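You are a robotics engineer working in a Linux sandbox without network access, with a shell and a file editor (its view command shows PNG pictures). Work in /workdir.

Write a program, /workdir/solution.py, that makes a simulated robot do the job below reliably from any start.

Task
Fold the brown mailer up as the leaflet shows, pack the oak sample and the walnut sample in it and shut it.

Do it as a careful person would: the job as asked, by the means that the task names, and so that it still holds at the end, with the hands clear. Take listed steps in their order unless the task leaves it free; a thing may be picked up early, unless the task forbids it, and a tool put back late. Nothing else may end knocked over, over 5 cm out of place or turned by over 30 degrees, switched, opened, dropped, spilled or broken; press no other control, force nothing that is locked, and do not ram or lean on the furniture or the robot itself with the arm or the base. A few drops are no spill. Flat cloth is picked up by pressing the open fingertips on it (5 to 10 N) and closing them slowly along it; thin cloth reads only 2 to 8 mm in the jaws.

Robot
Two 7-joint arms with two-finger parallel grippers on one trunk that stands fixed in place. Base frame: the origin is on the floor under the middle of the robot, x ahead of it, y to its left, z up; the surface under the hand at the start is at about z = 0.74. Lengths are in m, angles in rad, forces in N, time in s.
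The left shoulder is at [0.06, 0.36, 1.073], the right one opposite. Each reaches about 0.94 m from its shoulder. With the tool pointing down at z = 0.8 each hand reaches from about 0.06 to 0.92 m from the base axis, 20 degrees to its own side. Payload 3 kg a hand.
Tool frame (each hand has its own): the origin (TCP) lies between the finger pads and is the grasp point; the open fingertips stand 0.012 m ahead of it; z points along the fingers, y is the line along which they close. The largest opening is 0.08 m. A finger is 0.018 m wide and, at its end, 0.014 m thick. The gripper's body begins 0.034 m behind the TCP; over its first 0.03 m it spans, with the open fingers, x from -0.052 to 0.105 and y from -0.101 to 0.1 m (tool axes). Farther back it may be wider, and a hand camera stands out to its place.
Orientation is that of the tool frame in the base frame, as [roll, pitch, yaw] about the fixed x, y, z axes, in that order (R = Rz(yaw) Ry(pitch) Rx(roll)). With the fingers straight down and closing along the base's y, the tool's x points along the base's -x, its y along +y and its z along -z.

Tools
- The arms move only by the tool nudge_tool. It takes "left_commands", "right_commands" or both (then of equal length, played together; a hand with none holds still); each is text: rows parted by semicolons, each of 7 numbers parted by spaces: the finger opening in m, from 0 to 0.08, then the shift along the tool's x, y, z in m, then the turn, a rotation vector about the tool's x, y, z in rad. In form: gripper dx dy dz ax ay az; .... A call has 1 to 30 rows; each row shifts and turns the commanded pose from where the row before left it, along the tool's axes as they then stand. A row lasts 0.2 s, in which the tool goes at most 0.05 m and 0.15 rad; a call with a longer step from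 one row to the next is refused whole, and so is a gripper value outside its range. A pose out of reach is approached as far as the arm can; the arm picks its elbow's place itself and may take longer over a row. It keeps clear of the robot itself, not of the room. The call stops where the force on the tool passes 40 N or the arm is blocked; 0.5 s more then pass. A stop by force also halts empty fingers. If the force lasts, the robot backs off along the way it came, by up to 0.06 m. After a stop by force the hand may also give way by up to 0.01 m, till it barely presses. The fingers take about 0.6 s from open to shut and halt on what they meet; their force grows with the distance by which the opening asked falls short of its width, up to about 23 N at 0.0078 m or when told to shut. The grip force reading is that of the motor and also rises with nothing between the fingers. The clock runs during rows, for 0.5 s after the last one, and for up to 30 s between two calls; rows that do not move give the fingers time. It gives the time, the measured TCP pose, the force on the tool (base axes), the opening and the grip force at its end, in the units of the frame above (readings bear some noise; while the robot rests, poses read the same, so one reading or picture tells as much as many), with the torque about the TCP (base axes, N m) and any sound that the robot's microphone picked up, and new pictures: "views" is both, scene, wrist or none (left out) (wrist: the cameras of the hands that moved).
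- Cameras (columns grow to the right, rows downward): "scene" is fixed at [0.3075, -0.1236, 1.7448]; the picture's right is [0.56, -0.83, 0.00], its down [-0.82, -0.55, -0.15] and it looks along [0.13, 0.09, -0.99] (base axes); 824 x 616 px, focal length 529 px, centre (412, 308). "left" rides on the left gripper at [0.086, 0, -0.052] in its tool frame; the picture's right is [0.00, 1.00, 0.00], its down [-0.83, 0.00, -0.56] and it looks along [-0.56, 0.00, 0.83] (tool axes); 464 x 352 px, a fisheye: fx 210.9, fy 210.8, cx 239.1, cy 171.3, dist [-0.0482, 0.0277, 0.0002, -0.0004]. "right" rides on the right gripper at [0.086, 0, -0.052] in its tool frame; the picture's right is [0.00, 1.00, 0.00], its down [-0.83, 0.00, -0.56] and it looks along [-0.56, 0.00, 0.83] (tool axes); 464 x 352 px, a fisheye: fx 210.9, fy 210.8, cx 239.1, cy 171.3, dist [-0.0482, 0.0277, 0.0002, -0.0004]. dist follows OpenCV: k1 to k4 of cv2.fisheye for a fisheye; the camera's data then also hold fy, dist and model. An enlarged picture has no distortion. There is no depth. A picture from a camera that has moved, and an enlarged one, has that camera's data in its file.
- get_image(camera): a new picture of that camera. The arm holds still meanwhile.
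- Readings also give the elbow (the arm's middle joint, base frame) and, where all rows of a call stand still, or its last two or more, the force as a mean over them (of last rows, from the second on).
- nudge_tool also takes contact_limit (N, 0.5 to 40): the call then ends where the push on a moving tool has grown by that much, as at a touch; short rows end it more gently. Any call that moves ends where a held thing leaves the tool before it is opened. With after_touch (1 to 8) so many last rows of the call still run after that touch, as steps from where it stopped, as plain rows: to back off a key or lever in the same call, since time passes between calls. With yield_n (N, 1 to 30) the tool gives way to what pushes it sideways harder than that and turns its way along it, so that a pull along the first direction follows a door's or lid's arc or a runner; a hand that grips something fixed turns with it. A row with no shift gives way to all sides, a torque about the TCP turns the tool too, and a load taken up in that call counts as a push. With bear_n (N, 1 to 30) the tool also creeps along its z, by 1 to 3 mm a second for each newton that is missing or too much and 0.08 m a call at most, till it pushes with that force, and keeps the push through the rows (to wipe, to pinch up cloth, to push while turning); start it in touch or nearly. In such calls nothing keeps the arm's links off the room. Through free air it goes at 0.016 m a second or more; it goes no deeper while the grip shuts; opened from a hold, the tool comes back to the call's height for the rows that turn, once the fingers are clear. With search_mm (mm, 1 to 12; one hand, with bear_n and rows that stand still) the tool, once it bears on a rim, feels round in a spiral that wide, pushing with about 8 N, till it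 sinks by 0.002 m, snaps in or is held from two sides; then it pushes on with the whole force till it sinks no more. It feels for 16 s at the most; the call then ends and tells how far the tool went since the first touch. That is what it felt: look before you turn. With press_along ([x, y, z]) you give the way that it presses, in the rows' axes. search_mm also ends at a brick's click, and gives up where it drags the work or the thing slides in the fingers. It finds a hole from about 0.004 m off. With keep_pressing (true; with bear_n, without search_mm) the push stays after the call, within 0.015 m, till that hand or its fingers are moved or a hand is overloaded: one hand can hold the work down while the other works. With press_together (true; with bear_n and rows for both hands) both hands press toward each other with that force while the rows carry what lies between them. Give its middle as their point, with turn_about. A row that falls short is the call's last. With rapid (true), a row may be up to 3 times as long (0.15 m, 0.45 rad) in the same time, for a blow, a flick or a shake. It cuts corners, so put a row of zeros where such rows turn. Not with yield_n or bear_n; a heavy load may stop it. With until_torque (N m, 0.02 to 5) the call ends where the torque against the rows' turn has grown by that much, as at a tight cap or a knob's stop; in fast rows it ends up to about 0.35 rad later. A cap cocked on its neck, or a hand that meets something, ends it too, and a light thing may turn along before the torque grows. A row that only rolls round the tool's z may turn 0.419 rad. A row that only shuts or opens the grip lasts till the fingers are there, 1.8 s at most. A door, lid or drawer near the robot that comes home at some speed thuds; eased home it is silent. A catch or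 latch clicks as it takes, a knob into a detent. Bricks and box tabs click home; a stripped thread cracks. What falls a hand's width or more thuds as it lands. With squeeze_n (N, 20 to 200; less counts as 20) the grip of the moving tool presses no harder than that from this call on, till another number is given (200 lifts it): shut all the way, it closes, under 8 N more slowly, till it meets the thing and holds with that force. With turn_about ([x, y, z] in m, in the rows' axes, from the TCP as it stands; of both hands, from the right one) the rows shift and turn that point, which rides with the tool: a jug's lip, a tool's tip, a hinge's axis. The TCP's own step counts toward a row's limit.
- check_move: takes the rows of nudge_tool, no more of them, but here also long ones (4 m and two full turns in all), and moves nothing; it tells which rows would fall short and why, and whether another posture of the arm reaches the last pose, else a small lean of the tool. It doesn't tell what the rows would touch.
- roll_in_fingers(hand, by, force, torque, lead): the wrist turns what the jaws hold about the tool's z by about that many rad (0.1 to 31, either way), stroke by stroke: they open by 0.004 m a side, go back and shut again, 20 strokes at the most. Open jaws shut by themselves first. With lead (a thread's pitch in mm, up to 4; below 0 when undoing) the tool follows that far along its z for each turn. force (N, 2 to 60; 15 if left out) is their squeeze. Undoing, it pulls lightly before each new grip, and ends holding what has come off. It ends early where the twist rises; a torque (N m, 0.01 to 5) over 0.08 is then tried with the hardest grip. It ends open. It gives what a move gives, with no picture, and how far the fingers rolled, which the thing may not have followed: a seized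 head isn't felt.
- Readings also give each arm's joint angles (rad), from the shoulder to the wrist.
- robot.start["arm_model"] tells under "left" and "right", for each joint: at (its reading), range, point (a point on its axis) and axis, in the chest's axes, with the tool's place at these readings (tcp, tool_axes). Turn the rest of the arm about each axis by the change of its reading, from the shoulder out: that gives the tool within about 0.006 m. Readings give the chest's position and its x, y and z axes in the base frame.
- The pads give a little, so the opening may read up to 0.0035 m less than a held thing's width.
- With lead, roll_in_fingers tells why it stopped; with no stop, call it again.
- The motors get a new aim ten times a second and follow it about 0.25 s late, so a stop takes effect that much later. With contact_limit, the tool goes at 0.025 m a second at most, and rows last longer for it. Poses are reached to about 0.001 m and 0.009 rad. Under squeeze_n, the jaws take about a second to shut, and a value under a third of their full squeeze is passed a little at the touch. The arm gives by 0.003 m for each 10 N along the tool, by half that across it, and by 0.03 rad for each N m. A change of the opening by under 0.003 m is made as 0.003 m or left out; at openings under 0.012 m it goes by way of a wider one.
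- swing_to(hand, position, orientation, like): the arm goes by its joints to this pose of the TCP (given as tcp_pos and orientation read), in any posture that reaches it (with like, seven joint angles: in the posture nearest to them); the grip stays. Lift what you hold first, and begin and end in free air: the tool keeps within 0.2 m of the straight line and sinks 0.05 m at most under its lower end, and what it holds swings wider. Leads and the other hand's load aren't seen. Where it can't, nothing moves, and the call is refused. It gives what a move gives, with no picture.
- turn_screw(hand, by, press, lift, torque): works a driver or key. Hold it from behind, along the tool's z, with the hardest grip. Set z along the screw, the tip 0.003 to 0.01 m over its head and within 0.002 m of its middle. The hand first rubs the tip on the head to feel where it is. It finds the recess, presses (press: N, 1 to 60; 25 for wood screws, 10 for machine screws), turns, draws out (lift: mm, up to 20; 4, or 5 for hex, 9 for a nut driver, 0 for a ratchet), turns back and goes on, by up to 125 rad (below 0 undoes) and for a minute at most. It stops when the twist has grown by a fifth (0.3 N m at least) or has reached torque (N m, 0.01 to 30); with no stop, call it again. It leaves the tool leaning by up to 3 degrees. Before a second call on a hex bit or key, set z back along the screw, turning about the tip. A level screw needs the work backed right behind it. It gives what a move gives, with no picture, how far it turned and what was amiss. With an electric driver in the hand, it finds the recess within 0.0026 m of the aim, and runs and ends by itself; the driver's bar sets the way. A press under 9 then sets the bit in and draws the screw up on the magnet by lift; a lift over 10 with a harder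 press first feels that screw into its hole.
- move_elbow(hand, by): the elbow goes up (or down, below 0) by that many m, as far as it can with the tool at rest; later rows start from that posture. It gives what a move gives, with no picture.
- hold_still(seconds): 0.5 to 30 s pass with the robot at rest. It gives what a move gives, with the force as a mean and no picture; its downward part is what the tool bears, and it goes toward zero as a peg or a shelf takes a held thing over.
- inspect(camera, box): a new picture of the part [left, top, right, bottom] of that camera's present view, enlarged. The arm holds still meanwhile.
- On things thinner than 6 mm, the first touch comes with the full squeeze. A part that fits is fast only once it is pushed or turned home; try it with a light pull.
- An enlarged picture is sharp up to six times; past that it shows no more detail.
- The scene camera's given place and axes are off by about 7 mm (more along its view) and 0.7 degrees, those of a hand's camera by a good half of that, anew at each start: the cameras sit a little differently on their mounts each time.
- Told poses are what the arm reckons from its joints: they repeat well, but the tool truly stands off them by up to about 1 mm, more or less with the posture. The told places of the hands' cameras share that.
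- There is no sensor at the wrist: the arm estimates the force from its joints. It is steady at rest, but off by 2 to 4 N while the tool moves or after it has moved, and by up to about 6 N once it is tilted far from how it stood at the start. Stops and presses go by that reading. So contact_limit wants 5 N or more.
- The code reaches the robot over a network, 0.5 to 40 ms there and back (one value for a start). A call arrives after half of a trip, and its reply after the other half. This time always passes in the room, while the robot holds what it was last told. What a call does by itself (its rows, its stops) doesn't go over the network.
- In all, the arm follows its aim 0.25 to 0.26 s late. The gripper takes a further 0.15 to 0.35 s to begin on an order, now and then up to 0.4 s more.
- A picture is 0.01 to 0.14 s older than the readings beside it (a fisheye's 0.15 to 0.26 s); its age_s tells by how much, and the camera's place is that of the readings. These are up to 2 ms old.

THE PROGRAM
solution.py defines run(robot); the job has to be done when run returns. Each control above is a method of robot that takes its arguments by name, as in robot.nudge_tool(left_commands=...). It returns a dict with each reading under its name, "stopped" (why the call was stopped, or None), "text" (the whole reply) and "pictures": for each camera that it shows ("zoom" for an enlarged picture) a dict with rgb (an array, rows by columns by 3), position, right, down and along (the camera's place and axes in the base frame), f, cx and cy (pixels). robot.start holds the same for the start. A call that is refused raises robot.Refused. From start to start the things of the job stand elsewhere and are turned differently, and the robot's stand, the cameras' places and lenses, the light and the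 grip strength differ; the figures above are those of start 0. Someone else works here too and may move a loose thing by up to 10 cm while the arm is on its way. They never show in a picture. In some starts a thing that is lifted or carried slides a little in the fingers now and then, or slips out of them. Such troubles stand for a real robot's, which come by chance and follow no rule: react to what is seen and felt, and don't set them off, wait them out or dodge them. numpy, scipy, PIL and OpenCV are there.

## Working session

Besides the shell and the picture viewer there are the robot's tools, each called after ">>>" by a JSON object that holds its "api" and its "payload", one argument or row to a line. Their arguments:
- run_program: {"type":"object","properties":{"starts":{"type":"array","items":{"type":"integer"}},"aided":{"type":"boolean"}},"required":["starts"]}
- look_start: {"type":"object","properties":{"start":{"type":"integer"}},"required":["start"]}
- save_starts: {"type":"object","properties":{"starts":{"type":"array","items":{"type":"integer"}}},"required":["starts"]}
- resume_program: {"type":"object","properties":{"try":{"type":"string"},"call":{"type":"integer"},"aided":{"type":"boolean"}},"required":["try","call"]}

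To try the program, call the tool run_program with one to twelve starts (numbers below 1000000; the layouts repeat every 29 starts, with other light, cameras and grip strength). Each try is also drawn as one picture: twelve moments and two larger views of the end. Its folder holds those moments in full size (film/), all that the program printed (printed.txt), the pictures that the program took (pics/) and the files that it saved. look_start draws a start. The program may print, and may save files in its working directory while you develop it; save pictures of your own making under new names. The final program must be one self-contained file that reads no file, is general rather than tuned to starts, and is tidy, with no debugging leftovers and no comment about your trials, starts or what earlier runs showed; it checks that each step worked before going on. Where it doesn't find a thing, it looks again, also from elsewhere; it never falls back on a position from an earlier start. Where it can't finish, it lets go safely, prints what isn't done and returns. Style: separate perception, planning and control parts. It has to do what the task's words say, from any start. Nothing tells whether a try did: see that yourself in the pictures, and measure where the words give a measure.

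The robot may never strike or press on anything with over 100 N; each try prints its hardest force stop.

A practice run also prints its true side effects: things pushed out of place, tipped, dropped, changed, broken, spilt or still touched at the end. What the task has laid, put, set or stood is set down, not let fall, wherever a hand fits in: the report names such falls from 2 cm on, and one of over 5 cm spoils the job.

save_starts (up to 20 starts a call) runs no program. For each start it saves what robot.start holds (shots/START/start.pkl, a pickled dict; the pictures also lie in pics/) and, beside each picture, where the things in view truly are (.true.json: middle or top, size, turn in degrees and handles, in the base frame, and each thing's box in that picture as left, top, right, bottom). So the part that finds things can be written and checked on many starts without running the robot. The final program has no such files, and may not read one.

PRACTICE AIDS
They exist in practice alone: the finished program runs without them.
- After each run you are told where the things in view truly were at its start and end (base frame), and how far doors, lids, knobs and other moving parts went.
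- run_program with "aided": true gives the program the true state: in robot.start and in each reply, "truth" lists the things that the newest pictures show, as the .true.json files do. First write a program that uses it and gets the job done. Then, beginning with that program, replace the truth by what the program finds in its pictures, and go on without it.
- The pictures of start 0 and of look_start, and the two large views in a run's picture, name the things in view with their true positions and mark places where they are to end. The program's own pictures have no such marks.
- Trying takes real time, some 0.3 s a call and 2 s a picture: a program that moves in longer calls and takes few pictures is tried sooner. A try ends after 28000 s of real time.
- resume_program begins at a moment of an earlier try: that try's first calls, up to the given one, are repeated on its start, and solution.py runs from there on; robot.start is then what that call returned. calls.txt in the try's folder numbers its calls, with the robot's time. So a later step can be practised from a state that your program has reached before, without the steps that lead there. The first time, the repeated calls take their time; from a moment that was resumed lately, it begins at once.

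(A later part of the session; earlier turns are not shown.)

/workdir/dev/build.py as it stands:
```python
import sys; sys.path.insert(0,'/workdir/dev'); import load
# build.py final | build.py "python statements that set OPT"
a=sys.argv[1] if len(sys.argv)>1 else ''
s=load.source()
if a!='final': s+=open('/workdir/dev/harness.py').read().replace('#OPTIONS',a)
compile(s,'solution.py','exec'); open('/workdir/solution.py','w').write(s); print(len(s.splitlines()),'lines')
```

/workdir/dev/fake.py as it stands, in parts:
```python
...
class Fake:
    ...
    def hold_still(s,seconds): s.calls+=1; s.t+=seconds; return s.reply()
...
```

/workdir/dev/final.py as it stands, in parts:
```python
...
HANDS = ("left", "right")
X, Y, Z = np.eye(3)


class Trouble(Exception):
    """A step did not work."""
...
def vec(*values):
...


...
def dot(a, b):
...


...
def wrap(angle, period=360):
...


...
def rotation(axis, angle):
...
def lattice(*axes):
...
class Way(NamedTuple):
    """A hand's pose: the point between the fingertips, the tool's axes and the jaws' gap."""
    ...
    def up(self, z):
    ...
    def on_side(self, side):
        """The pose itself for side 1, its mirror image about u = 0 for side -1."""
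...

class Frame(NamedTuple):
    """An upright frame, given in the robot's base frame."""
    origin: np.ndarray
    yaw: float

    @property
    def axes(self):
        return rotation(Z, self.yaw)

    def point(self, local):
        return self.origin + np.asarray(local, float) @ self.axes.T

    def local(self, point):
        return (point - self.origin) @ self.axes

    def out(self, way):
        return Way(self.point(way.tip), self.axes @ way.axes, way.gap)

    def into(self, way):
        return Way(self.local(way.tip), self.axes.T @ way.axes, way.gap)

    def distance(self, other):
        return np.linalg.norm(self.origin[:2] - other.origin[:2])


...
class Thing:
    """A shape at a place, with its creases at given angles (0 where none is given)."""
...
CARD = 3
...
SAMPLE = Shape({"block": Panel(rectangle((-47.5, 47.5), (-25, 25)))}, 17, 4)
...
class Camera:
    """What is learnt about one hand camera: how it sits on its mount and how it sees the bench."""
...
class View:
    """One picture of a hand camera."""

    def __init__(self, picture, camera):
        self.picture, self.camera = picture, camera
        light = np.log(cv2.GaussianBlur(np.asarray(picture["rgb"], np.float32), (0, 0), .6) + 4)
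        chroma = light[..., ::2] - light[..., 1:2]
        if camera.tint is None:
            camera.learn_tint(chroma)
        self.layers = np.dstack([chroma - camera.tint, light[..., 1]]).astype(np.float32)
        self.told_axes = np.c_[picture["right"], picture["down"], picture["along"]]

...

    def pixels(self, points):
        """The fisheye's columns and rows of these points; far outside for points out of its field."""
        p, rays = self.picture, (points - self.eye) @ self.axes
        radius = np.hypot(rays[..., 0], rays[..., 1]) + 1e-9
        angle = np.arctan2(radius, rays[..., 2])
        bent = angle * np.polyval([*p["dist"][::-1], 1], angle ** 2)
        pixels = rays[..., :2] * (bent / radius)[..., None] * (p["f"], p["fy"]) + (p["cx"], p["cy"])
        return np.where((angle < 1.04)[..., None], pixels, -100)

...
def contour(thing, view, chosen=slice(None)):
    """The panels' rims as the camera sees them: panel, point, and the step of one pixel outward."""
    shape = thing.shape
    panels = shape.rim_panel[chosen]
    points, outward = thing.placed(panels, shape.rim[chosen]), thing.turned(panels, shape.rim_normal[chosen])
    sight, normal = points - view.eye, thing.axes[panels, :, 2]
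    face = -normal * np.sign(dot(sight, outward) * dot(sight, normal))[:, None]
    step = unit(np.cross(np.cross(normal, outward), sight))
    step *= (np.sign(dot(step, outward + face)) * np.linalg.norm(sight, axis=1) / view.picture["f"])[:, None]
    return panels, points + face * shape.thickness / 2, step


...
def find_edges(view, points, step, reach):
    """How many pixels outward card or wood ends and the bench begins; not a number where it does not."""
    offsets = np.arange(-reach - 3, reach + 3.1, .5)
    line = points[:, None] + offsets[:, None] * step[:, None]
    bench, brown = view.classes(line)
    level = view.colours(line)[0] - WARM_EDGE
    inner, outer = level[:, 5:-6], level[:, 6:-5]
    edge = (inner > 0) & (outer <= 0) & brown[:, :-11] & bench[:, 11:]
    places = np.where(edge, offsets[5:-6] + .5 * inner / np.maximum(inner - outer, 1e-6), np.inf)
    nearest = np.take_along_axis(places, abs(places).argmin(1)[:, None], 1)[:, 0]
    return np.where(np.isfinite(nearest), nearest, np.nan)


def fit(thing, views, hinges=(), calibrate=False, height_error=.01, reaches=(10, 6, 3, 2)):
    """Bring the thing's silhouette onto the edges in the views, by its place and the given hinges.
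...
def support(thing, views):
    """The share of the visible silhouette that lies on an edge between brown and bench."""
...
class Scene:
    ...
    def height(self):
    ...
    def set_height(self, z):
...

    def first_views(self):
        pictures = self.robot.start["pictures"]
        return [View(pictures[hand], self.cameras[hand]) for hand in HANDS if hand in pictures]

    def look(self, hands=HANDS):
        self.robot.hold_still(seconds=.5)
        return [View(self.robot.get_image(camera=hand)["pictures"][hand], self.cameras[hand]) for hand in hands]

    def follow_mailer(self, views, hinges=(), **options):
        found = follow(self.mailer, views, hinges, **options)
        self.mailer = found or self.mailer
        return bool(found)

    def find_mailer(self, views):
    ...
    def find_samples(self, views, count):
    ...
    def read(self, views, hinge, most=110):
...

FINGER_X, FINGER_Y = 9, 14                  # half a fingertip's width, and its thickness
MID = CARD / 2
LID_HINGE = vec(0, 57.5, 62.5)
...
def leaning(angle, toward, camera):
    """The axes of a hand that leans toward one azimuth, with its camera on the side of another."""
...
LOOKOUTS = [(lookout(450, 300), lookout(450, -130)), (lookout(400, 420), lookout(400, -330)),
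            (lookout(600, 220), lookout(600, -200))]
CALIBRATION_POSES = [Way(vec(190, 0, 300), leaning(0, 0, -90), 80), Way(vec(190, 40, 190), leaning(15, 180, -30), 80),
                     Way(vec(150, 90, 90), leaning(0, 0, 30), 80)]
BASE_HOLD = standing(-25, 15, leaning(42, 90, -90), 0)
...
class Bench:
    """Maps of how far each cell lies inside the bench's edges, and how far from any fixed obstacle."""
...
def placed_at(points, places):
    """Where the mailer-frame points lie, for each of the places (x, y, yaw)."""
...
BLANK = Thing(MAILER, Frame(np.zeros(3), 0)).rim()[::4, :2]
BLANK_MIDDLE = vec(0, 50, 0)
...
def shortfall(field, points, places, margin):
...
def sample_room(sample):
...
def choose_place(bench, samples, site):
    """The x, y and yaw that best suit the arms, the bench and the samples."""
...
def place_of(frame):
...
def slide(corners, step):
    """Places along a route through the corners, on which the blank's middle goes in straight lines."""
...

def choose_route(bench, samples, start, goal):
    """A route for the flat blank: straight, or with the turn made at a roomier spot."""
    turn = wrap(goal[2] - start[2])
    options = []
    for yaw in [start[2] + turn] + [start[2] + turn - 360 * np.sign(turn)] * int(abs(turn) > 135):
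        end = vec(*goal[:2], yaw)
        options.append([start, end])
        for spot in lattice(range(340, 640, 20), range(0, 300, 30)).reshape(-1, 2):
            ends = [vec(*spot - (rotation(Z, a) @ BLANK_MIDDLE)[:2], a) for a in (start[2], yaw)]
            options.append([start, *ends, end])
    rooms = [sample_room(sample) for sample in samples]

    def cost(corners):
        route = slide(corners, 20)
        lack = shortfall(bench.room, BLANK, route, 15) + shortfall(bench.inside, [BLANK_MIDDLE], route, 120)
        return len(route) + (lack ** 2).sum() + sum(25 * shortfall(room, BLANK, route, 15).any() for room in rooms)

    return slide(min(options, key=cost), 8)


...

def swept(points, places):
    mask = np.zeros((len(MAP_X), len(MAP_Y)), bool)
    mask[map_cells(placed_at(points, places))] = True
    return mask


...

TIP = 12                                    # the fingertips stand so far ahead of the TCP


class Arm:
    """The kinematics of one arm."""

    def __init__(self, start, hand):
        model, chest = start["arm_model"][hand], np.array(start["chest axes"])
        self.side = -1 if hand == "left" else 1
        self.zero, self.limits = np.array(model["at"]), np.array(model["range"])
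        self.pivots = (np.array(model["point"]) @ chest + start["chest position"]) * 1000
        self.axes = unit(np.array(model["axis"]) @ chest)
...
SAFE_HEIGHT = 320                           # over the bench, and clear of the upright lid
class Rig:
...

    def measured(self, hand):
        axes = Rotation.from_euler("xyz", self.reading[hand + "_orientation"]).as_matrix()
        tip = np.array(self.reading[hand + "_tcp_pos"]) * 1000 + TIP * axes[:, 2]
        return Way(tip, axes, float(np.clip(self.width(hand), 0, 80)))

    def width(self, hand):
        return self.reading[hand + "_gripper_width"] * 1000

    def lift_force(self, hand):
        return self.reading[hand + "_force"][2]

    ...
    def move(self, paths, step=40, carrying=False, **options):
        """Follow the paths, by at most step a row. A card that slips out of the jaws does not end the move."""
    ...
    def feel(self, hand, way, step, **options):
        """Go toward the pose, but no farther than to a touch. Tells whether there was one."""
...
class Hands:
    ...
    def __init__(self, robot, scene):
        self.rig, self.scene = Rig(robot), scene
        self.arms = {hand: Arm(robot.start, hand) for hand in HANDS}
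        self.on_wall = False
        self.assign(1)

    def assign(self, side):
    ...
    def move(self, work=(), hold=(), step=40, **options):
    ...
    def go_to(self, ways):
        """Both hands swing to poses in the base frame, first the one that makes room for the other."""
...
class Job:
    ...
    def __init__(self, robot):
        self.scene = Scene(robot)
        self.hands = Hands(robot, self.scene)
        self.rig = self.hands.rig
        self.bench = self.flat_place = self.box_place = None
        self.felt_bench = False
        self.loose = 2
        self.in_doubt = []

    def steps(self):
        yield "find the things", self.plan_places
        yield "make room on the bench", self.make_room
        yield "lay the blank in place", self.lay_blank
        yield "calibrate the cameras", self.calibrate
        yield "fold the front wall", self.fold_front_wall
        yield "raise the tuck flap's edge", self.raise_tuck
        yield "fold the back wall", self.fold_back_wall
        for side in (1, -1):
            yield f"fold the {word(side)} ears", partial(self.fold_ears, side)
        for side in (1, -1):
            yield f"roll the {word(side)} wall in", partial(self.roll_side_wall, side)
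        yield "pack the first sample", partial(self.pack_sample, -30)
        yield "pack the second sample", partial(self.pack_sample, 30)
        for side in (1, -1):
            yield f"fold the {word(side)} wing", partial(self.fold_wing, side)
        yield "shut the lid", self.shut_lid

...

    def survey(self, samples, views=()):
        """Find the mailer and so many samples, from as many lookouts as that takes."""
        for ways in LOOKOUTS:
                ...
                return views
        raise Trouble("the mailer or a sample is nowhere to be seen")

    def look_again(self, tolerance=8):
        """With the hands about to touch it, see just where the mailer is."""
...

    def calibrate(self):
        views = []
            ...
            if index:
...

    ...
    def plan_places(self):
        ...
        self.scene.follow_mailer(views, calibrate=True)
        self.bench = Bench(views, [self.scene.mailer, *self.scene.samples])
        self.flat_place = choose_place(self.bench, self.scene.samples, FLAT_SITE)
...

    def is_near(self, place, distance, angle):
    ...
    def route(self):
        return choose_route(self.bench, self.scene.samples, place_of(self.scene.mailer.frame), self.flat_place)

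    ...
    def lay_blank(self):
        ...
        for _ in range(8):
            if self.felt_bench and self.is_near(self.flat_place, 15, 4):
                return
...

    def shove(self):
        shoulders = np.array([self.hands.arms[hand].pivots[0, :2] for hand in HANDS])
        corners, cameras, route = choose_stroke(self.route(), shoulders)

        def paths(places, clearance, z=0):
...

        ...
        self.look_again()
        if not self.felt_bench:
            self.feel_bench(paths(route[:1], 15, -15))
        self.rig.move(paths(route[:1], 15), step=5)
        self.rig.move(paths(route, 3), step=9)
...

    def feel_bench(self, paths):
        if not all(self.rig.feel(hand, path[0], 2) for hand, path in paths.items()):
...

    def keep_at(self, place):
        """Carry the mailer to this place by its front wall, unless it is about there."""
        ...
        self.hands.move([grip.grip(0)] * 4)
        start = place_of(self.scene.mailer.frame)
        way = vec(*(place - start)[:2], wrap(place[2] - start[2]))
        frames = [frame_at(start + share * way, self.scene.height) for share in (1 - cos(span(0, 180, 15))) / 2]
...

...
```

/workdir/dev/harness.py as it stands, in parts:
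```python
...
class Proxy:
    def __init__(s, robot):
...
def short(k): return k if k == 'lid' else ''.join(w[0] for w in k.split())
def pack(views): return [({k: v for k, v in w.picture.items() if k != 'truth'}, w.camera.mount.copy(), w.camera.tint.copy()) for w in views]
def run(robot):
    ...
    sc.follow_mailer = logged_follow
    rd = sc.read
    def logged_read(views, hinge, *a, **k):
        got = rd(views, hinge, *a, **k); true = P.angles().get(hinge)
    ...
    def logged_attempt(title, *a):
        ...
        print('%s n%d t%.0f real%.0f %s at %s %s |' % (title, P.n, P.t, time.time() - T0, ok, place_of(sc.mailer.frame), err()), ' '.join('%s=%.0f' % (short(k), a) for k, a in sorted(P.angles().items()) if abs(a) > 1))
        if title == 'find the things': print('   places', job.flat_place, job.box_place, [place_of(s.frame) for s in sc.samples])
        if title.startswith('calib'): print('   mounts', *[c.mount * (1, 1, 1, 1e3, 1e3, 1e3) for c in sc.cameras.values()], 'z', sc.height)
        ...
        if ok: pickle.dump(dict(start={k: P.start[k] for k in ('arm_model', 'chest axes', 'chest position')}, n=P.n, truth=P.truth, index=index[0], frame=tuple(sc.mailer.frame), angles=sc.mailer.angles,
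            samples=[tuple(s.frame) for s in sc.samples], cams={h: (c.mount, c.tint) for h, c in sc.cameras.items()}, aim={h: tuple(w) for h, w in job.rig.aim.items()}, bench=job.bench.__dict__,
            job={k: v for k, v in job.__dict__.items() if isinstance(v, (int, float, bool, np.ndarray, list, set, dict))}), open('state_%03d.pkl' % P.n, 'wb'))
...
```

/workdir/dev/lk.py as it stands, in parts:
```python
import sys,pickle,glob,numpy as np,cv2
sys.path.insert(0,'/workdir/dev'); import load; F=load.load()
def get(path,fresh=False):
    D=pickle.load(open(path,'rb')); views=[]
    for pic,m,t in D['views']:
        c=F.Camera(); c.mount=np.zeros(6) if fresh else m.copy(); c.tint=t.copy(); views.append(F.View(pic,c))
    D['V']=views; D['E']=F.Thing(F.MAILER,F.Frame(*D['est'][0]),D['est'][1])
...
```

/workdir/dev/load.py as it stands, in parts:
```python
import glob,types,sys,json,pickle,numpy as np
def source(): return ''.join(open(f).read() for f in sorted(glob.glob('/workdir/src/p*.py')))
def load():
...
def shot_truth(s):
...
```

View /tmp/d.png

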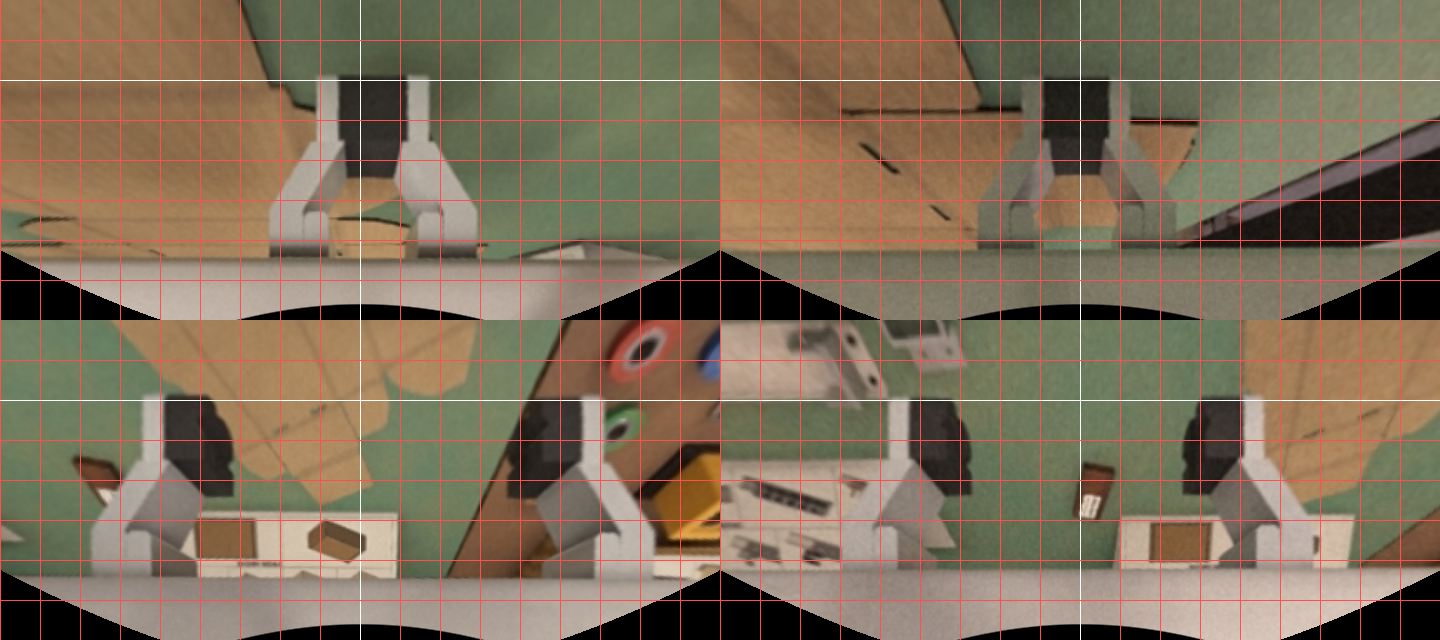

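```bash
cd /workdir; cat > dev/ed.py <<'EOF'
import glob
def sub(old,new,count=1):
    hits=[f for f in sorted(glob.glob('/workdir/src/p*.py')) if old in open(f).read()]
    assert len(hits)==1,(hits,old[:80])
    s=open(hits[0]).read(); assert count==0 or s.count(old)==count,(s.count(old),old[:80])
    open(hits[0],'w').write(s.replace(old,new))
def cut(first,upto,new=''):
    hits=[f for f in sorted(glob.glob('/workdir/src/p*.py')) if first in open(f).read()]
    assert len(hits)==1,(hits,first[:80])
    s=open(hits[0]).read(); assert s.count(first)==1; i=s.index(first); j=s.index(upto,i+len(first)) if upto else len(s)
    open(hits[0],'w').write(s[:i]+new+s[j:])
EOF
python3 - <<'EOF'
import sys; sys.path.insert(0,'/workdir/dev')
from ed import *
sub('''X, Y, Z = np.eye(3)
''','''X, Y, Z = np.eye(3)
TIP = 12                                    # the fingertips stand so far ahead of the TCP
FINGER_X, FINGER_Y = 9, 14                  # half a fingertip's width, and its thickness
''')
sub('''FINGER_X, FINGER_Y = 9, 14                  # half a fingertip's width, and its thickness
MID =''','MID =')
sub('''TIP = 12                                    # the fingertips stand so far ahead of the TCP


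class Arm:''','class Arm:')
sub('''class Frame(NamedTuple):''','''def hand_pose(reading, hand):
    axes = Rotation.from_euler("xyz", reading[hand + "_orientation"]).as_matrix()
    tip = np.array(reading[hand + "_tcp_pos"]) * 1000 + TIP * axes[:, 2]
    return Way(tip, axes, float(np.clip(reading[hand + "_gripper_width"] * 1000, 0, 80)))


class Frame(NamedTuple):''')
cut('''    def measured(self, hand):''','''    def lift_force''','''    def measured(self, hand):
        return hand_pose(self.reading, hand)

    def width(self, hand):
        return self.measured(hand).gap

''')
sub('''    def __init__(self, picture, camera):
        self.picture, self.camera = picture, camera
''','''    def __init__(self, picture, camera, hand):
        self.picture, self.camera, self.hand = picture, camera, hand
''')
sub('''    def pixels(self, points):
        """The fisheye's columns and rows of these points; far outside for points out of its field."""''','''    def behind_gripper(self, points):
        eye, sight = (self.eye - self.hand.tip) @ self.hand.axes, (points - self.eye) @ self.hand.axes
        crossing = eye + sight * (eye[0] - FINGER_X) / np.maximum(-sight[..., :1], 1e-3)
        across, back, half = abs(crossing[..., 1]), -crossing[..., 2], self.hand.gap / 2
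        finger = (back > -3) & (across > .8 * half - 3) & (across < half + FINGER_Y + 3 + np.clip(back - 13, 0, 14))
        return finger | (back > 40)

    def pixels(self, points):
        """The fisheye's columns and rows of these points; far outside for points that it cannot see."""''')
sub('''np.where((angle < 1.04)[..., None], pixels, -100)''','''np.where(((angle < 1.04) & ~self.behind_gripper(points))[..., None], pixels, -100)''')
sub('''and the step of one pixel outward."""''','''and a step outward of a pixel or more."""''')
sub('''    step *= (np.sign(dot(step, outward + face)) * np.linalg.norm(sight, axis=1) / view.picture["f"])[:, None]
''','''    size = np.hypot(np.linalg.norm(sight, axis=1) / view.picture["f"], .7)
    step *= (np.sign(dot(step, outward + face)) * size)[:, None]
''')
sub('How many pixels outward','How many steps outward')
cut('''    def first_views(self):''','''    def follow_mailer''','''    def look(self, hands=HANDS):
        reading = self.robot.hold_still(seconds=.5)
        return [View(self.robot.get_image(camera=hand)["pictures"][hand], self.cameras[hand], hand_pose(reading, hand))
                for hand in hands]

''')
sub('''        self.felt_bench = False
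''','')
sub('''        yield "find the things", self.plan_places
        yield "make room on the bench", self.make_room
        yield "lay the blank in place", self.lay_blank
        yield "calibrate the cameras", self.calibrate
''','''        yield "find the blank", self.feel_blank
        yield "calibrate the cameras", self.calibrate
        yield "choose where to work", self.plan_places
        yield "make room on the bench", self.make_room
        yield "lay the blank in place", self.lay_blank
''')
cut('''    def survey(self, samples, views=()):''','''        raise Trouble("the mailer or a''','''    def look_from(self, ways):
        self.hands.go_to(ways)
        return self.scene.look()

    def survey(self, samples):
        """Find the mailer and so many samples, from as many lookouts as that takes."""
        views = []
        for ways in LOOKOUTS:
            views += self.look_from(ways)
            if self.scene.find_mailer(views) and self.scene.find_samples(views, samples):
                return views
''')
cut('''    def calibrate(self):''','''        self.bench = Bench(views''','''    def feel_blank(self):
        """Find the blank, and touch it to learn the bench's height."""
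        self.survey(0)
        touch = Way(self.scene.mailer.frame.point(BLANK_MIDDLE + CARD * Z), leaning(0, 0, 180), 0)
        self.hands.go_to((touch.up(SAFE_HEIGHT), LOOKOUTS[1][1]))
        self.rig.move({"left": [touch.up(25)]})
        if not self.rig.feel("left", touch.up(-25), 2):
            raise Trouble("the fingertips did not meet the blank")
        self.scene.set_height(self.rig.measured("left").tip[2] - CARD)
        self.rig.move({"left": [touch.up(250)]})
        self.look_again(25)

    def calibrate(self):
        """Look at the blank from all round, to learn how the cameras sit on their mounts."""
        middle = self.scene.mailer.frame.point(BLANK_MIDDLE)
        frame = Frame(vec(*middle[:2].clip((430, 20), (520, 150)), middle[2]), -90)
        poses = [[frame.out(way.on_side(side)) for side in (-1, 1)] for way in CALIBRATION_POSES]
        views = self.look_from(poses[0])
        for ways in poses[1:]:
            self.rig.move({hand: [way] for hand, way in zip(HANDS, ways)})
            views += self.scene.look()
        if not self.scene.follow_mailer(views, calibrate=True):
            raise Trouble("the mailer has moved")

    # ---------------------------------------------------------------- placing the work

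    def plan_places(self):
        views = [view for ways in LOOKOUTS[:0:-1] for view in self.look_from(ways)] + self.survey(self.loose)
''')
sub('''if self.felt_bench and self.is_near(self.flat_place, 15, 4):''','''if self.is_near(self.flat_place, 15, 4):''')
sub('''        if not self.felt_bench:
            self.feel_bench(paths(route[:1], 15, -15))
''','')
cut('''    def feel_bench(self, paths):''','''    def keep_at''')
sub('''[Way(vec(190, 0, 300), leaning(0, 0, -90), 80), Way(vec(190, 40, 190), leaning(15, 180, -30), 80),
                     Way(vec(150, 90, 90), leaning(0, 0, 30), 80)]''','''[Way(vec(190, -40, 300), leaning(0, 0, -90), 80), Way(vec(190, 0, 190), leaning(15, 180, -30), 80),
                     Way(vec(150, 50, 100), leaning(0, 0, 30), 80)]''')
s=open('/workdir/dev/harness.py').read()
s=s.replace("w.camera.mount.copy(), w.camera.tint.copy())","w.camera.mount.copy(), w.camera.tint.copy(), tuple(w.hand))").replace("title == 'find the things'","title.startswith('choose')").replace("bench=job.bench.__dict__,","bench=job.bench.__dict__ if job.bench else {},")
s=s.replace("    rd = sc.read\n","""    global follow
    fo = follow
    def logged_f(thing, views, *a, **k):
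        r = fo(thing, views, *a, **k)
        if thing.shape is SAMPLE:
            t = r or fit(thing, views); best = min([(np.linalg.norm(t.frame.origin[:2] - np.array(q['centre'][:2]) * 1e3), k, q) for k, q in P.truth.items() if 'sample' in k] or [(0, '', dict(centre=[0, 0], yaw=0))], key=lambda z: z[0])
            print('   sample', P.n, bool(r), 'sup %.2f' % support(t, views), best[1][:3], t.frame.origin[:2] - np.array(best[2]['centre'][:2]) * 1e3, '%.1f' % wrap(t.frame.yaw - best[2]['yaw'], 90))
        elif not r: print('   (fit sup %.2f)' % support(fit(thing, views), views))
        return r
    follow = logged_f
    rd = sc.read
""")
open('/workdir/dev/harness.py','w').write(s)
s=open('/workdir/dev/lk.py').read()
s=s.replace("for pic,m,t in D['views']:","for pic,m,t,h in D['views']:").replace("F.View(pic,c)","F.View(pic,c,F.Way(*h))")
open('/workdir/dev/lk.py','w').write(s)
EOF
python3 -c "
import sys; sys.path.insert(0,'dev'); import load
t=load.shot_truth(11); print([ (k,v) for k,v in t.items() if 'sample' in k])"
python3 dev/build.py "OPT.update(oracle=True,until='fold the front')"
```

```text
[('oak sample', {'name': 'oak sample', 'centre': [0.459, -0.056, 0.748], 'size': [0.095, 0.05, 0.017], 'yaw': -164.0, 'tilt': 0, 'foot_top_z': [0.74, 0.757], 'box': [281, 26, 332, 105]}), ('walnut sample', {'name': 'walnut sample', 'centre': [0.655, -0.041, 0.748], 'size': [0.095, 0.05, 0.017], 'yaw': -11.0, 'tilt': 0, 'foot_top_z': [0.74, 0.757], 'box': [279, 156, 325, 208]})]
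1801 lines
```

>>> {"api": "run_program", "payload": {
  "starts": [11],
  "aided": true
}}

```text
start 11: the program ran to its end; ended at 210 s after 181 calls; force stops 0; side effects: none; picture: runs/087_start11/film.png
truly, at the start (base frame, m): brown mailer middle [0.595, 0.181, 0.741], turned 25.0 degrees; oak sample middle [0.459, -0.056, 0.748], turned -164.0 degrees; brown mailer inside top [0.594, 0.184, 0.743], turned 25.0 degrees; walnut sample middle [0.655, -0.041, 0.748], turned -11.0 degrees; end bracket middle [0.575, -0.288, 0.757], turned 5.0 degrees; brown mailer left front ear middle [0.528, 0.054, 0.741], turned to -0.0 degrees (shut 90.0, open 0.0); brown mailer lid middle [0.522, 0.337, 0.741], turned to -0.0 degrees (shut 90.0, open 0.0); chain link middle [0.463, -0.375, 0.757], turned 0.0 degrees; brown mailer back wall middle [0.558, 0.26, 0.741], turned to -0.0 degrees (shut 90.0, open 0.0); brown mailer right lid wing middle [0.616, 0.382, 0.741], turned to 0.0 degrees (shut 90.0, open 0.0); brown mailer tuck flap middle [0.487, 0.411, 0.741], turned to -0.0 degrees (shut 90.0, open 0.0); brown mailer right back ear middle [0.663, 0.307, 0.741], turned to 0.0 degrees (shut 90.0, open 0.0); brown mailer left lid wing middle [0.427, 0.293, 0.741], turned to 0.0 degrees (shut 90.0, open 0.0); brown mailer left back ear middle [0.455, 0.209, 0.741], turned to 0.0 degrees (shut 90.0, open 0.0); brown mailer left inner wall middle [0.422, 0.099, 0.741], turned to 0.0 degrees (shut 90.0, open 0.0); brown mailer left wall top middle [0.452, 0.114, 0.741], turned to 0.0 degrees (shut 90.0, open 0.0)
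truly, at the end (base frame, m): brown mailer middle [0.571, 0.216, 0.742], turned -13.0 degrees; oak sample middle [0.419, -0.221, 0.748], turned -163.0 degrees; brown mailer inside top [0.572, 0.22, 0.743], turned -13.0 degrees; walnut sample middle [0.743, -0.033, 0.748], turned -11.0 degrees; brown mailer left back ear middle [0.478, 0.325, 0.742], turned to 0.0 degrees (shut 90.0, open 0.0); brown mailer left outer wall middle [0.45, 0.243, 0.742], turned to -0.0 degrees (shut 90.0, open 0.0); brown mailer left wall top middle [0.417, 0.25, 0.742], turned to 0.1 degrees (shut 90.0, open 0.0); brown mailer left inner wall middle [0.385, 0.258, 0.742], turned to 0.1 degrees (shut 90.0, open 0.0); brown mailer left lid wing middle [0.507, 0.408, 0.742], turned to 0.0 degrees (shut 90.0, open 0.0); brown mailer back wall middle [0.59, 0.301, 0.742], turned to -0.0 degrees (shut 90.0, open 0.0); brown mailer left front ear middle [0.44, 0.157, 0.742], turned to 0.0 degrees (shut 90.0, open 0.0); end bracket middle [0.575, -0.288, 0.757], turned 5.0 degrees; brown mailer lid middle [0.609, 0.384, 0.742], turned to 0.0 degrees (shut 90.0, open 0.0); brown mailer front wall middle [0.552, 0.131, 0.742], turned to 0.0 degrees (shut 90.0, open 0.0); chain link middle [0.463, -0.375, 0.757], turned 0.0 degrees; brown mailer tuck flap middle [0.627, 0.464, 0.742], turned to -0.0 degrees (shut 90.0, open 0.0)
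truly, parts that move: brown mailer left front ear turns from 90 (shut) to 0 (open) degrees: -0 at the start, -0 to -0 on the way, 0 at the end; brown mailer lid turns from 90 (shut) to 0 (open) degrees: -0 at the start, -0 to -0 on the way, 0 at the end; brown mailer back wall turns from 90 (shut) to 0 (open) degrees: -0 at the start, -0 to -0 on the way, -0 at the end; brown mailer right lid wing turns from 90 (shut) to 0 (open) degrees: 0 at the start, 0 to 0 on the way, 0 at the end; brown mailer tuck flap turns from 90 (shut) to 0 (open) degrees: -0 at the start, -0 to -0 on the way, -0 at the end; brown mailer right back ear turns from 90 (shut) to 0 (open) degrees: 0 at the start, 0 to 0.1 on the way, 0.1 at the end; brown mailer left lid wing turns from 90 (shut) to 0 (open) degrees: 0 at the start, 0 to 0 on the way, 0 at the end; brown mailer left back ear turns from 90 (shut) to 0 (open) degrees: 0 at the start, 0 to 0 on the way, 0 at the end
   (fit sup 0.00)
   stop 10 stopped in row 14 (left hand): the force on the tool changed by as much as was asked; the commanded pose now lies on the
   follow 14 True sup 0.85 err [-7.2  8.2 -0.1] -0.1
find the blank n14 t18 real24 True at [585.4 184.9  24.9] err [-7.2  8.2 -0.1] -0.1 | 
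   follow 28 True sup 0.97 err [-1.6  1.  -0.1] 0.1
calibrate the cameras n28 t30 real39 True at [593.5 180.7  25.2] err [-1.6  1.  -0.1] 0.1 | 
   mounts [-3.5  4.   4.3 -9.5 -0.7 -5.3] [ 4.2  5.  -0.3  6.3  1.6 -0.6] z 740.2003466657038
   sample 44 True sup 0.94 oak [-1.3  0.7] -0.2
   sample 44 True sup 0.90 wal [0.7 0.6] -0.1
choose where to work n44 t51 real68 True at [593.2 181.1  25.2] err [-1.8  1.4 -0.1] 0.1 | 
   places [470. 140. -88.] [520.  60. -92.] [array([457.7, -55.3,  15.8]), array([655.7, -40.4, 168.9])]
   sample 48 True sup 0.88 oak [-0.3  1.2] 0.0
   sample 51 True sup 0.88 oak [0.1 1.4] 0.2
   sample 54 True sup 0.87 oak [0.4 1.8] 0.1
   sample 66 True sup 0.93 oak [0.3 0.1] 0.2
   sample 66 True sup 0.89 wal [0.7 1.6] -1.0
   sample 70 True sup 0.88 wal [2.4 0.2] 0.3
   sample 73 True sup 0.88 wal [2.7 0.4] 0.4
   sample 76 True sup 0.86 wal [3.1 0.5] 0.3
   sample 88 True sup 0.93 oak [ 0.1 -0.1] 0.4
   sample 88 True sup 0.87 wal [-0.5  2. ] 0.2
make room on the bench n88 t101 real138 True at [593.3 181.1  25.2] err [-1.8  1.4 -0.1] 0.1 | 
   follow 94 True sup 0.86 err [-4.3 -0.  -0.1] -0.6
   follow 111 True sup 0.82 err [ 0.   0.3 -0.1] 0.0
   follow 127 True sup 0.83 err [-0.2  0.2 -0.1] -0.0
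   follow 143 True sup 0.84 err [ 0.   0.4 -0.1] 0.0
   follow 159 True sup 0.81 err [-0.1  0.3 -0.1] -0.0
Could not lay the blank in place: the blank lies out of reach
Could not lay the blank in place: the blank lies out of reach
Could not lay the blank in place: the blank lies out of reach
Could not lay the blank in place: the blank lies out of reach
lay the blank in place n181 t210 real286 False at [568.5 215.9 -12.7] err [-2.6 -0.4 -0.1] 0.1 | 
Not done: lay the blank in place; fold the front wall; raise the tuck flap's edge; fold the back wall; fold the right ears; fold the left ears; roll the right wall in; roll the left wall in; pack the first sample; pack the second sample; fold the right wing; fold the left wing; shut the lid
```

View /workdir/runs/087_start11/film.png

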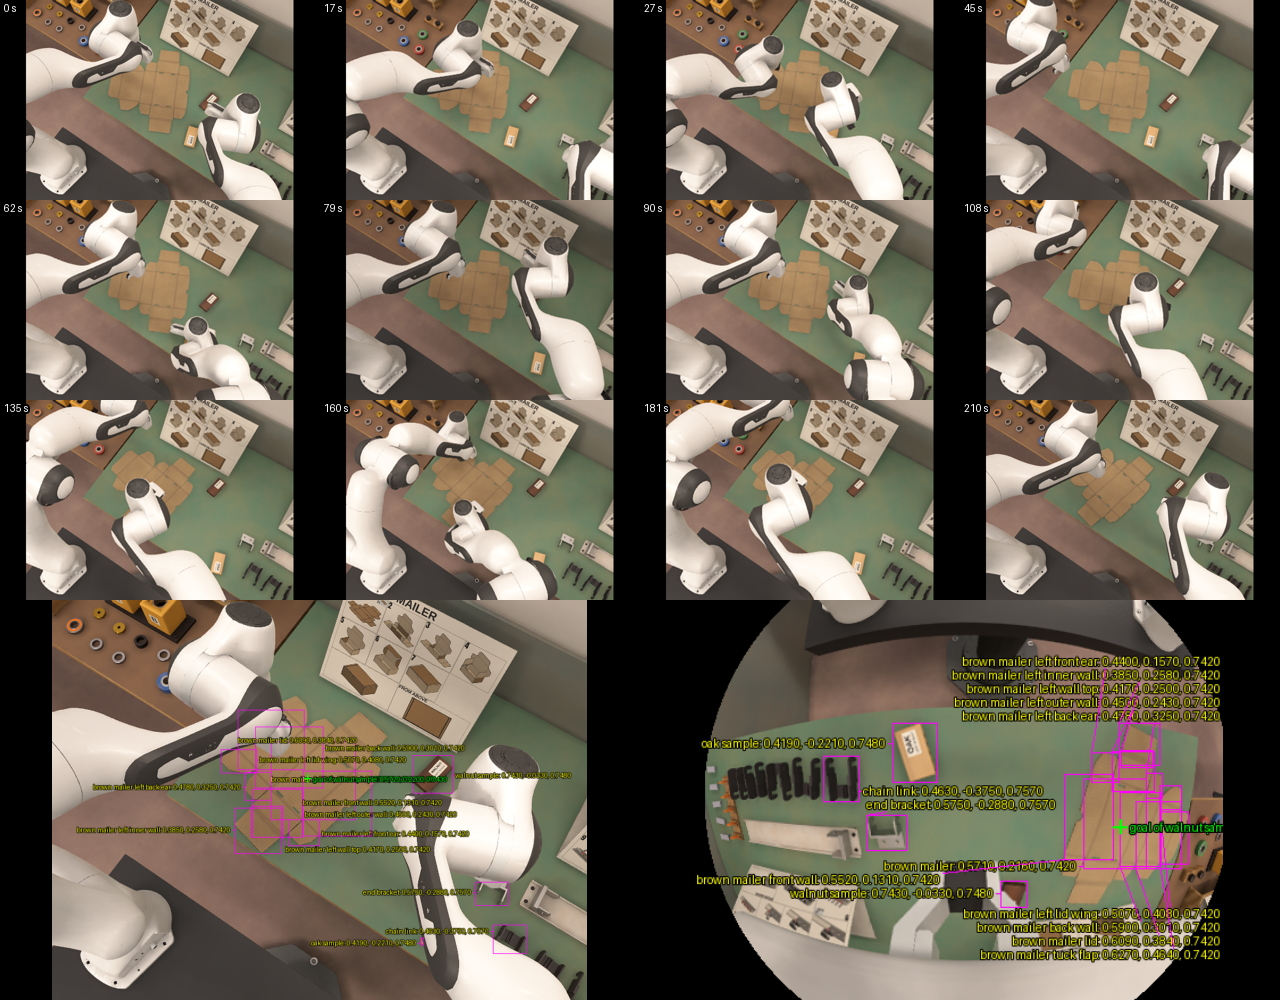

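```bash
cd /workdir; python3 - <<'EOF'
import sys; sys.path.insert(0,'/workdir/dev')
from lk import *
S=pickle.load(open('runs/087_start11/state_088.pkl','rb'))
b=F.Bench.__new__(F.Bench); b.__dict__.update(S['bench']); sm=[F.Thing(F.SAMPLE,F.Frame(*f)) for f in S['samples']]
sh=np.array([[60,360],[60,-360]])
for st in ([593,181,25.2],[568.5,215.9,-12.7]):
    r=F.choose_route(b,sm,np.array(st),S['job']['flat_place']); print(len(r)); print(r[::6])
    for u,v in ((141.6,57.6),(82.4,220)):
      for side in (-1,1):
        c=np.array([(side*u,v),(-side*141.6,-57.6)]); t=F.placed_at(c,r[:1])[0]
        if t[0,1]<t[1,1]: t=t[::-1]
        print(c.ravel(),t.ravel(),t[0]-t[1],np.linalg.norm(t-sh,axis=1))
EOF
```

```text
62
[[593.   181.    25.2 ]
 [594.87 192.26  17.3 ]
 [581.31 190.02   1.51]
 [567.66 191.55 -14.29]
 [554.94 196.74 -30.08]
 [544.11 205.19 -45.88]
 [535.99 216.28 -61.67]
 [531.19 229.15 -77.47]
 [522.03 225.15 -88.  ]
 [498.01 185.85 -88.  ]
 [474.   146.55 -88.  ]]
[-141.6   57.6  141.6  -57.6] [745.65 189.17 440.35 172.83] [305.3   16.34] [706.61 654.65]
[ 141.6   57.6 -141.6  -57.6] [696.6  293.41 489.4   68.59] [207.2  224.82] [640.07 606.69]
[-82.4 220.  141.6 -57.6] [424.77 344.98 745.65 189.17] [-320.88  155.81] [365.08 878.47]
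[  82.4  220.  -141.6  -57.6] [573.89 415.15 489.4   68.59] [ 84.48 346.55] [516.84 606.69]
49
[[568.5  215.9  -12.7 ]
 [558.33 224.94 -25.68]
 [547.02 232.41 -41.26]
 [538.14 242.65 -56.84]
 [532.34 254.9  -72.42]
 [530.03 268.26 -88.  ]
 [510.02 225.5  -88.  ]
 [490.01 182.75 -88.  ]
 [470.   140.   -88.  ]]
[-141.6   57.6  141.6  -57.6] [443.03 303.22 693.97 128.58] [-250.95  174.64] [387.21 800.39]
[ 141.6   57.6 -141.6  -57.6] [719.3  240.96 417.7  190.84] [301.6   50.12] [669.96 656.79]
[-82.4 220.  141.6 -57.6] [536.48 448.63 693.97 128.58] [-157.49  320.05] [484.66 800.39]
[  82.4  220.  -141.6  -57.6] [697.25 412.4  417.7  190.84] [279.55 221.56] [639.4  656.79]
```

```bash
cd /workdir; python3 - <<'EOF'
import sys; sys.path.insert(0,'/workdir/dev')
from ed import *
cut('''def choose_route(bench, samples, start, goal):''','''def swept(''','''CAGES = [np.array([(side * u, v), (-side * 141.6, -57.6)])[::order]     # opposite inner corners, left hand's first
         for u, v in ((141.6, 57.6), (82.4, 220)) for side in (-1, 1) for order in (-1, 1)]


def can_cage(corners, route, shoulders):
    """At which places of the route the arms reach these corners and keep clear of each other."""
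    rays = placed_at(corners, route) - shoulders
    reach = np.linalg.norm(rays, axis=-1)
    arms = shoulders[:, None] + rays[:, :, None] * np.linspace(.3, 1, 8)[:, None]
    apart = np.linalg.norm(arms[:, 0, :, None] - arms[:, 1, None], axis=-1).min((1, 2))
    return (apart > 175) & (reach.min(1) > 280) & (reach.max(1) < 775)


def choose_route(bench, samples, start, goal, shoulders):
    """A route for the flat blank: straight, or with the turn made at a better spot."""
    turn = wrap(goal[2] - start[2])
    options = []
    for yaw in [start[2] + turn] + [start[2] + turn - 360 * np.sign(turn)] * int(abs(turn) > 135):
        end = vec(*goal[:2], yaw)
        options.append([start, end])
        for spot in lattice(range(340, 640, 20), range(0, 300, 30)).reshape(-1, 2):
            ends = [vec(*spot - (rotation(Z, a) @ BLANK_MIDDLE)[:2], a) for a in (start[2], yaw)]
            options.append([start, *ends, end])
    rooms = [sample_room(sample) for sample in samples]

    def cost(corners):
        route = slide(corners, 20)
        lack = shortfall(bench.room, BLANK, route, 15) + shortfall(bench.inside, [BLANK_MIDDLE], route, 120)
        caged = np.array([can_cage(cage, route, shoulders) for cage in CAGES])
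        gaps = (~(caged[:, 1:] & caged[:, :-1]).any(0)).sum()
        return (len(route) + (lack ** 2).sum() + 300 * gaps
                + sum(25 * shortfall(room, BLANK, route, 15).any() for room in rooms))

    return slide(min(options, key=cost), 8)


def choose_stroke(route, shoulders):
    """The cage that goes farthest along the route, the side for each hand's camera, and that part of the route."""
    counts = [np.argmin([*can_cage(cage, route, shoulders), False]) for cage in CAGES]
    corners, route = CAGES[np.argmax(counts)], route[:max(counts)]
    if len(route) < 2:
        raise Trouble("the blank lies out of reach")
    midway = route[len(route) // 2]
    rays = placed_at(corners, midway) - shoulders
    cameras = np.degrees(np.arctan2(rays[:, 1], rays[:, 0])) + (135, 225) - midway[2]
    return corners, np.rint(cameras / 90) * 90, route


''')
sub('''        return choose_route(self.bench, self.scene.samples, place_of(self.scene.mailer.frame), self.flat_place)''','''        start = place_of(self.scene.mailer.frame)
        return choose_route(self.bench, self.scene.samples, start, self.flat_place, self.hands.shoulders)''')
sub('''        shoulders = np.array([self.hands.arms[hand].pivots[0, :2] for hand in HANDS])
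        corners, cameras, route = choose_stroke(self.route(), shoulders)''','''        corners, cameras, route = choose_stroke(self.route(), self.hands.shoulders)''')
sub('''        self.on_wall = False
        self.assign(1)''','''        self.shoulders = np.array([self.arms[hand].pivots[0, :2] for hand in HANDS])
        self.on_wall = False
        self.assign(1)''')
EOF
ls dev/*.py; ls /workdir/*.pkl /workdir/dev/*.pkl /tmp/*.pkl 2>/dev/null; grep -l "Bench(" dev/*.py /tmp/*.py 2>/dev/null
```

```text
dev/arm.py
dev/build.py
dev/ed.py
dev/fake.py
dev/final.py
dev/geo.py
dev/harness.py
dev/lay.py
dev/lib.py
dev/lk.py
dev/load.py
dev/mont.py
dev/plan.py
dev/rect.py
dev/stages.py
dev/final.py
```

```bash
cd /workdir; cat > dev/routes.py <<'EOF'
import sys,time; sys.path.insert(0,'/workdir/dev')
from lk import *
sh=np.array([[60,360],[60,-360]])
for s in (map(int,sys.argv[1:]) if len(sys.argv)>1 else range(29)):
    S=pickle.load(open(f'/workdir/shots/{s}/start.pkl','rb')); T=load.shot_truth(s)
    V=[F.View(S['pictures'][h],F.Camera(),F.hand_pose(S,h)) for h in F.HANDS]
    fr=lambda t:F.Frame(F.vec(*np.array(t['centre'][:2])*1e3,740),t['yaw'])
    m=F.Thing(F.MAILER,fr(T['brown mailer'])); sm=[F.Thing(F.SAMPLE,fr(T[k])) for k in T if 'sample' in k]
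    b=F.Bench(V,[m,*sm]); flat=F.choose_place(b,sm,F.FLAT_SITE); p=F.place_of(m.frame); out=[]; t0=time.time()
    for k in range(8):
        off=p-flat
        if np.linalg.norm(off[:2])<15 and abs(F.wrap(off[2]))<4: break
        r=F.choose_route(b,[],p,flat,sh)
        try: c,cam,r=F.choose_stroke(r,sh)
        except F.Trouble as e: out.append('FAIL'); break
        p=r[-1]; out.append('%s'%np.rint(p).astype(int)+'L%.0f'%F.shortfall(b.room,F.BLANK,r,15).max())
    print(s,np.rint(F.place_of(m.frame)).astype(int),'->',flat,*out,'%.1fs'%(time.time()-t0))
EOF
python3 dev/routes.py
```

```text
0 [397  50 -93] -> [480. 170. -68.] [480 170 -68]L20 0.2s
1 [459  42 -97] -> [ 440.  -80. -100.] [ 440  -80 -100]L20 0.2s
2 [ 440  146 -113] -> [420.  50. -88.] [420  50 -88]L1 0.2s
3 [ 575  148 -173] -> [540. 160. -84.] [ 577  205 -121]L20 [540 160 -84]L1 0.4s
4 [ 438  207 -100] -> [500. 180. -60.] [500 180 -60]L5 0.2s
5 [500 191 -91] -> [480. 120. -88.] [480 120 -88]L0 0.2s
6 [532  86 -64] -> [520. 190. -76.] [520 190 -76]L5 0.2s
7 [451 134  -9] -> [400. 120. -84.] [400 120 -84]L4 0.2s
8 [462 221  -7] -> [500. 240. -56.] [500 240 -56]L10 0.2s
9 [ 515   89 -135] -> [540. 220. -60.] [540 220 -60]L30 0.2s
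10 [418 173 -87] -> [480. 200. -64.] [480 200 -64]L5 0.3s
11 [595 181  25] -> [ 510.  -30. -104.] [549  21 -38]L10 [ 510  -30 -104]L5 0.6s
12 [504 187 122] -> [360.  90. -88.] [438 147 238]L20 [360  90 272]L20 0.8s
13 [ 418   98 -102] -> [ 480.    0. -104.] [ 480    0 -104]L5 0.2s
14 [436  95 -50] -> [380. -80. -92.] [380 -80 -92]L30 0.2s
15 [388 165 -82] -> [480. 250. -68.] [480 250 -68]L20 0.2s
16 [546 172  41] -> [ 510.  -60. -104.] [475 107 -30]L20 [ 510  -60 -104]L35 0.9s
17 [440  95 -25] -> [ 430.  -60. -104.] [ 430  -60 -104]L25 0.2s
18 [ 413   91 -121] -> [540. 170. -60.] [540 170 -60]L40 0.2s
19 [452 100 -26] -> [430. 100. -92.] [430 100 -92]L10 0.2s
20 [525 232 -93] -> [470. 130. -84.] [470 130 -84]L0 0.2s
21 [447 134 -69] -> [440. 120. -92.] [440 120 -92]L8 0.2s
22 [394  80 -69] -> [ 400.  -80. -104.] [ 400  -80 -104]L25 0.2s
23 [440 195 156] -> [530. 250. -60.] [471 218 261]L20 [530 250 300]L30 0.8s
24 [431 191 -89] -> [480. 250. -68.] [480 250 -68]L20 0.2s
25 [343  92 -98] -> [350.  30. -92.] [350  30 -92]L0 0.2s
26 [ 403  164 -102] -> [ 470.  -80. -104.] [ 470  -80 -104]L57 0.2s
27 [437 245 -61] -> [420. 120. -84.] [420 120 -84]L1 0.3s
28 [389  46 -94] -> [ 350.   20. -100.] [ 350   20 -100]L20 0.2s
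```

```bash
cd /workdir; python3 dev/build.py "OPT.update(oracle=True,resume='/workdir/runs/087_start11/state_088.pkl')"
```

```text
1810 lines
```

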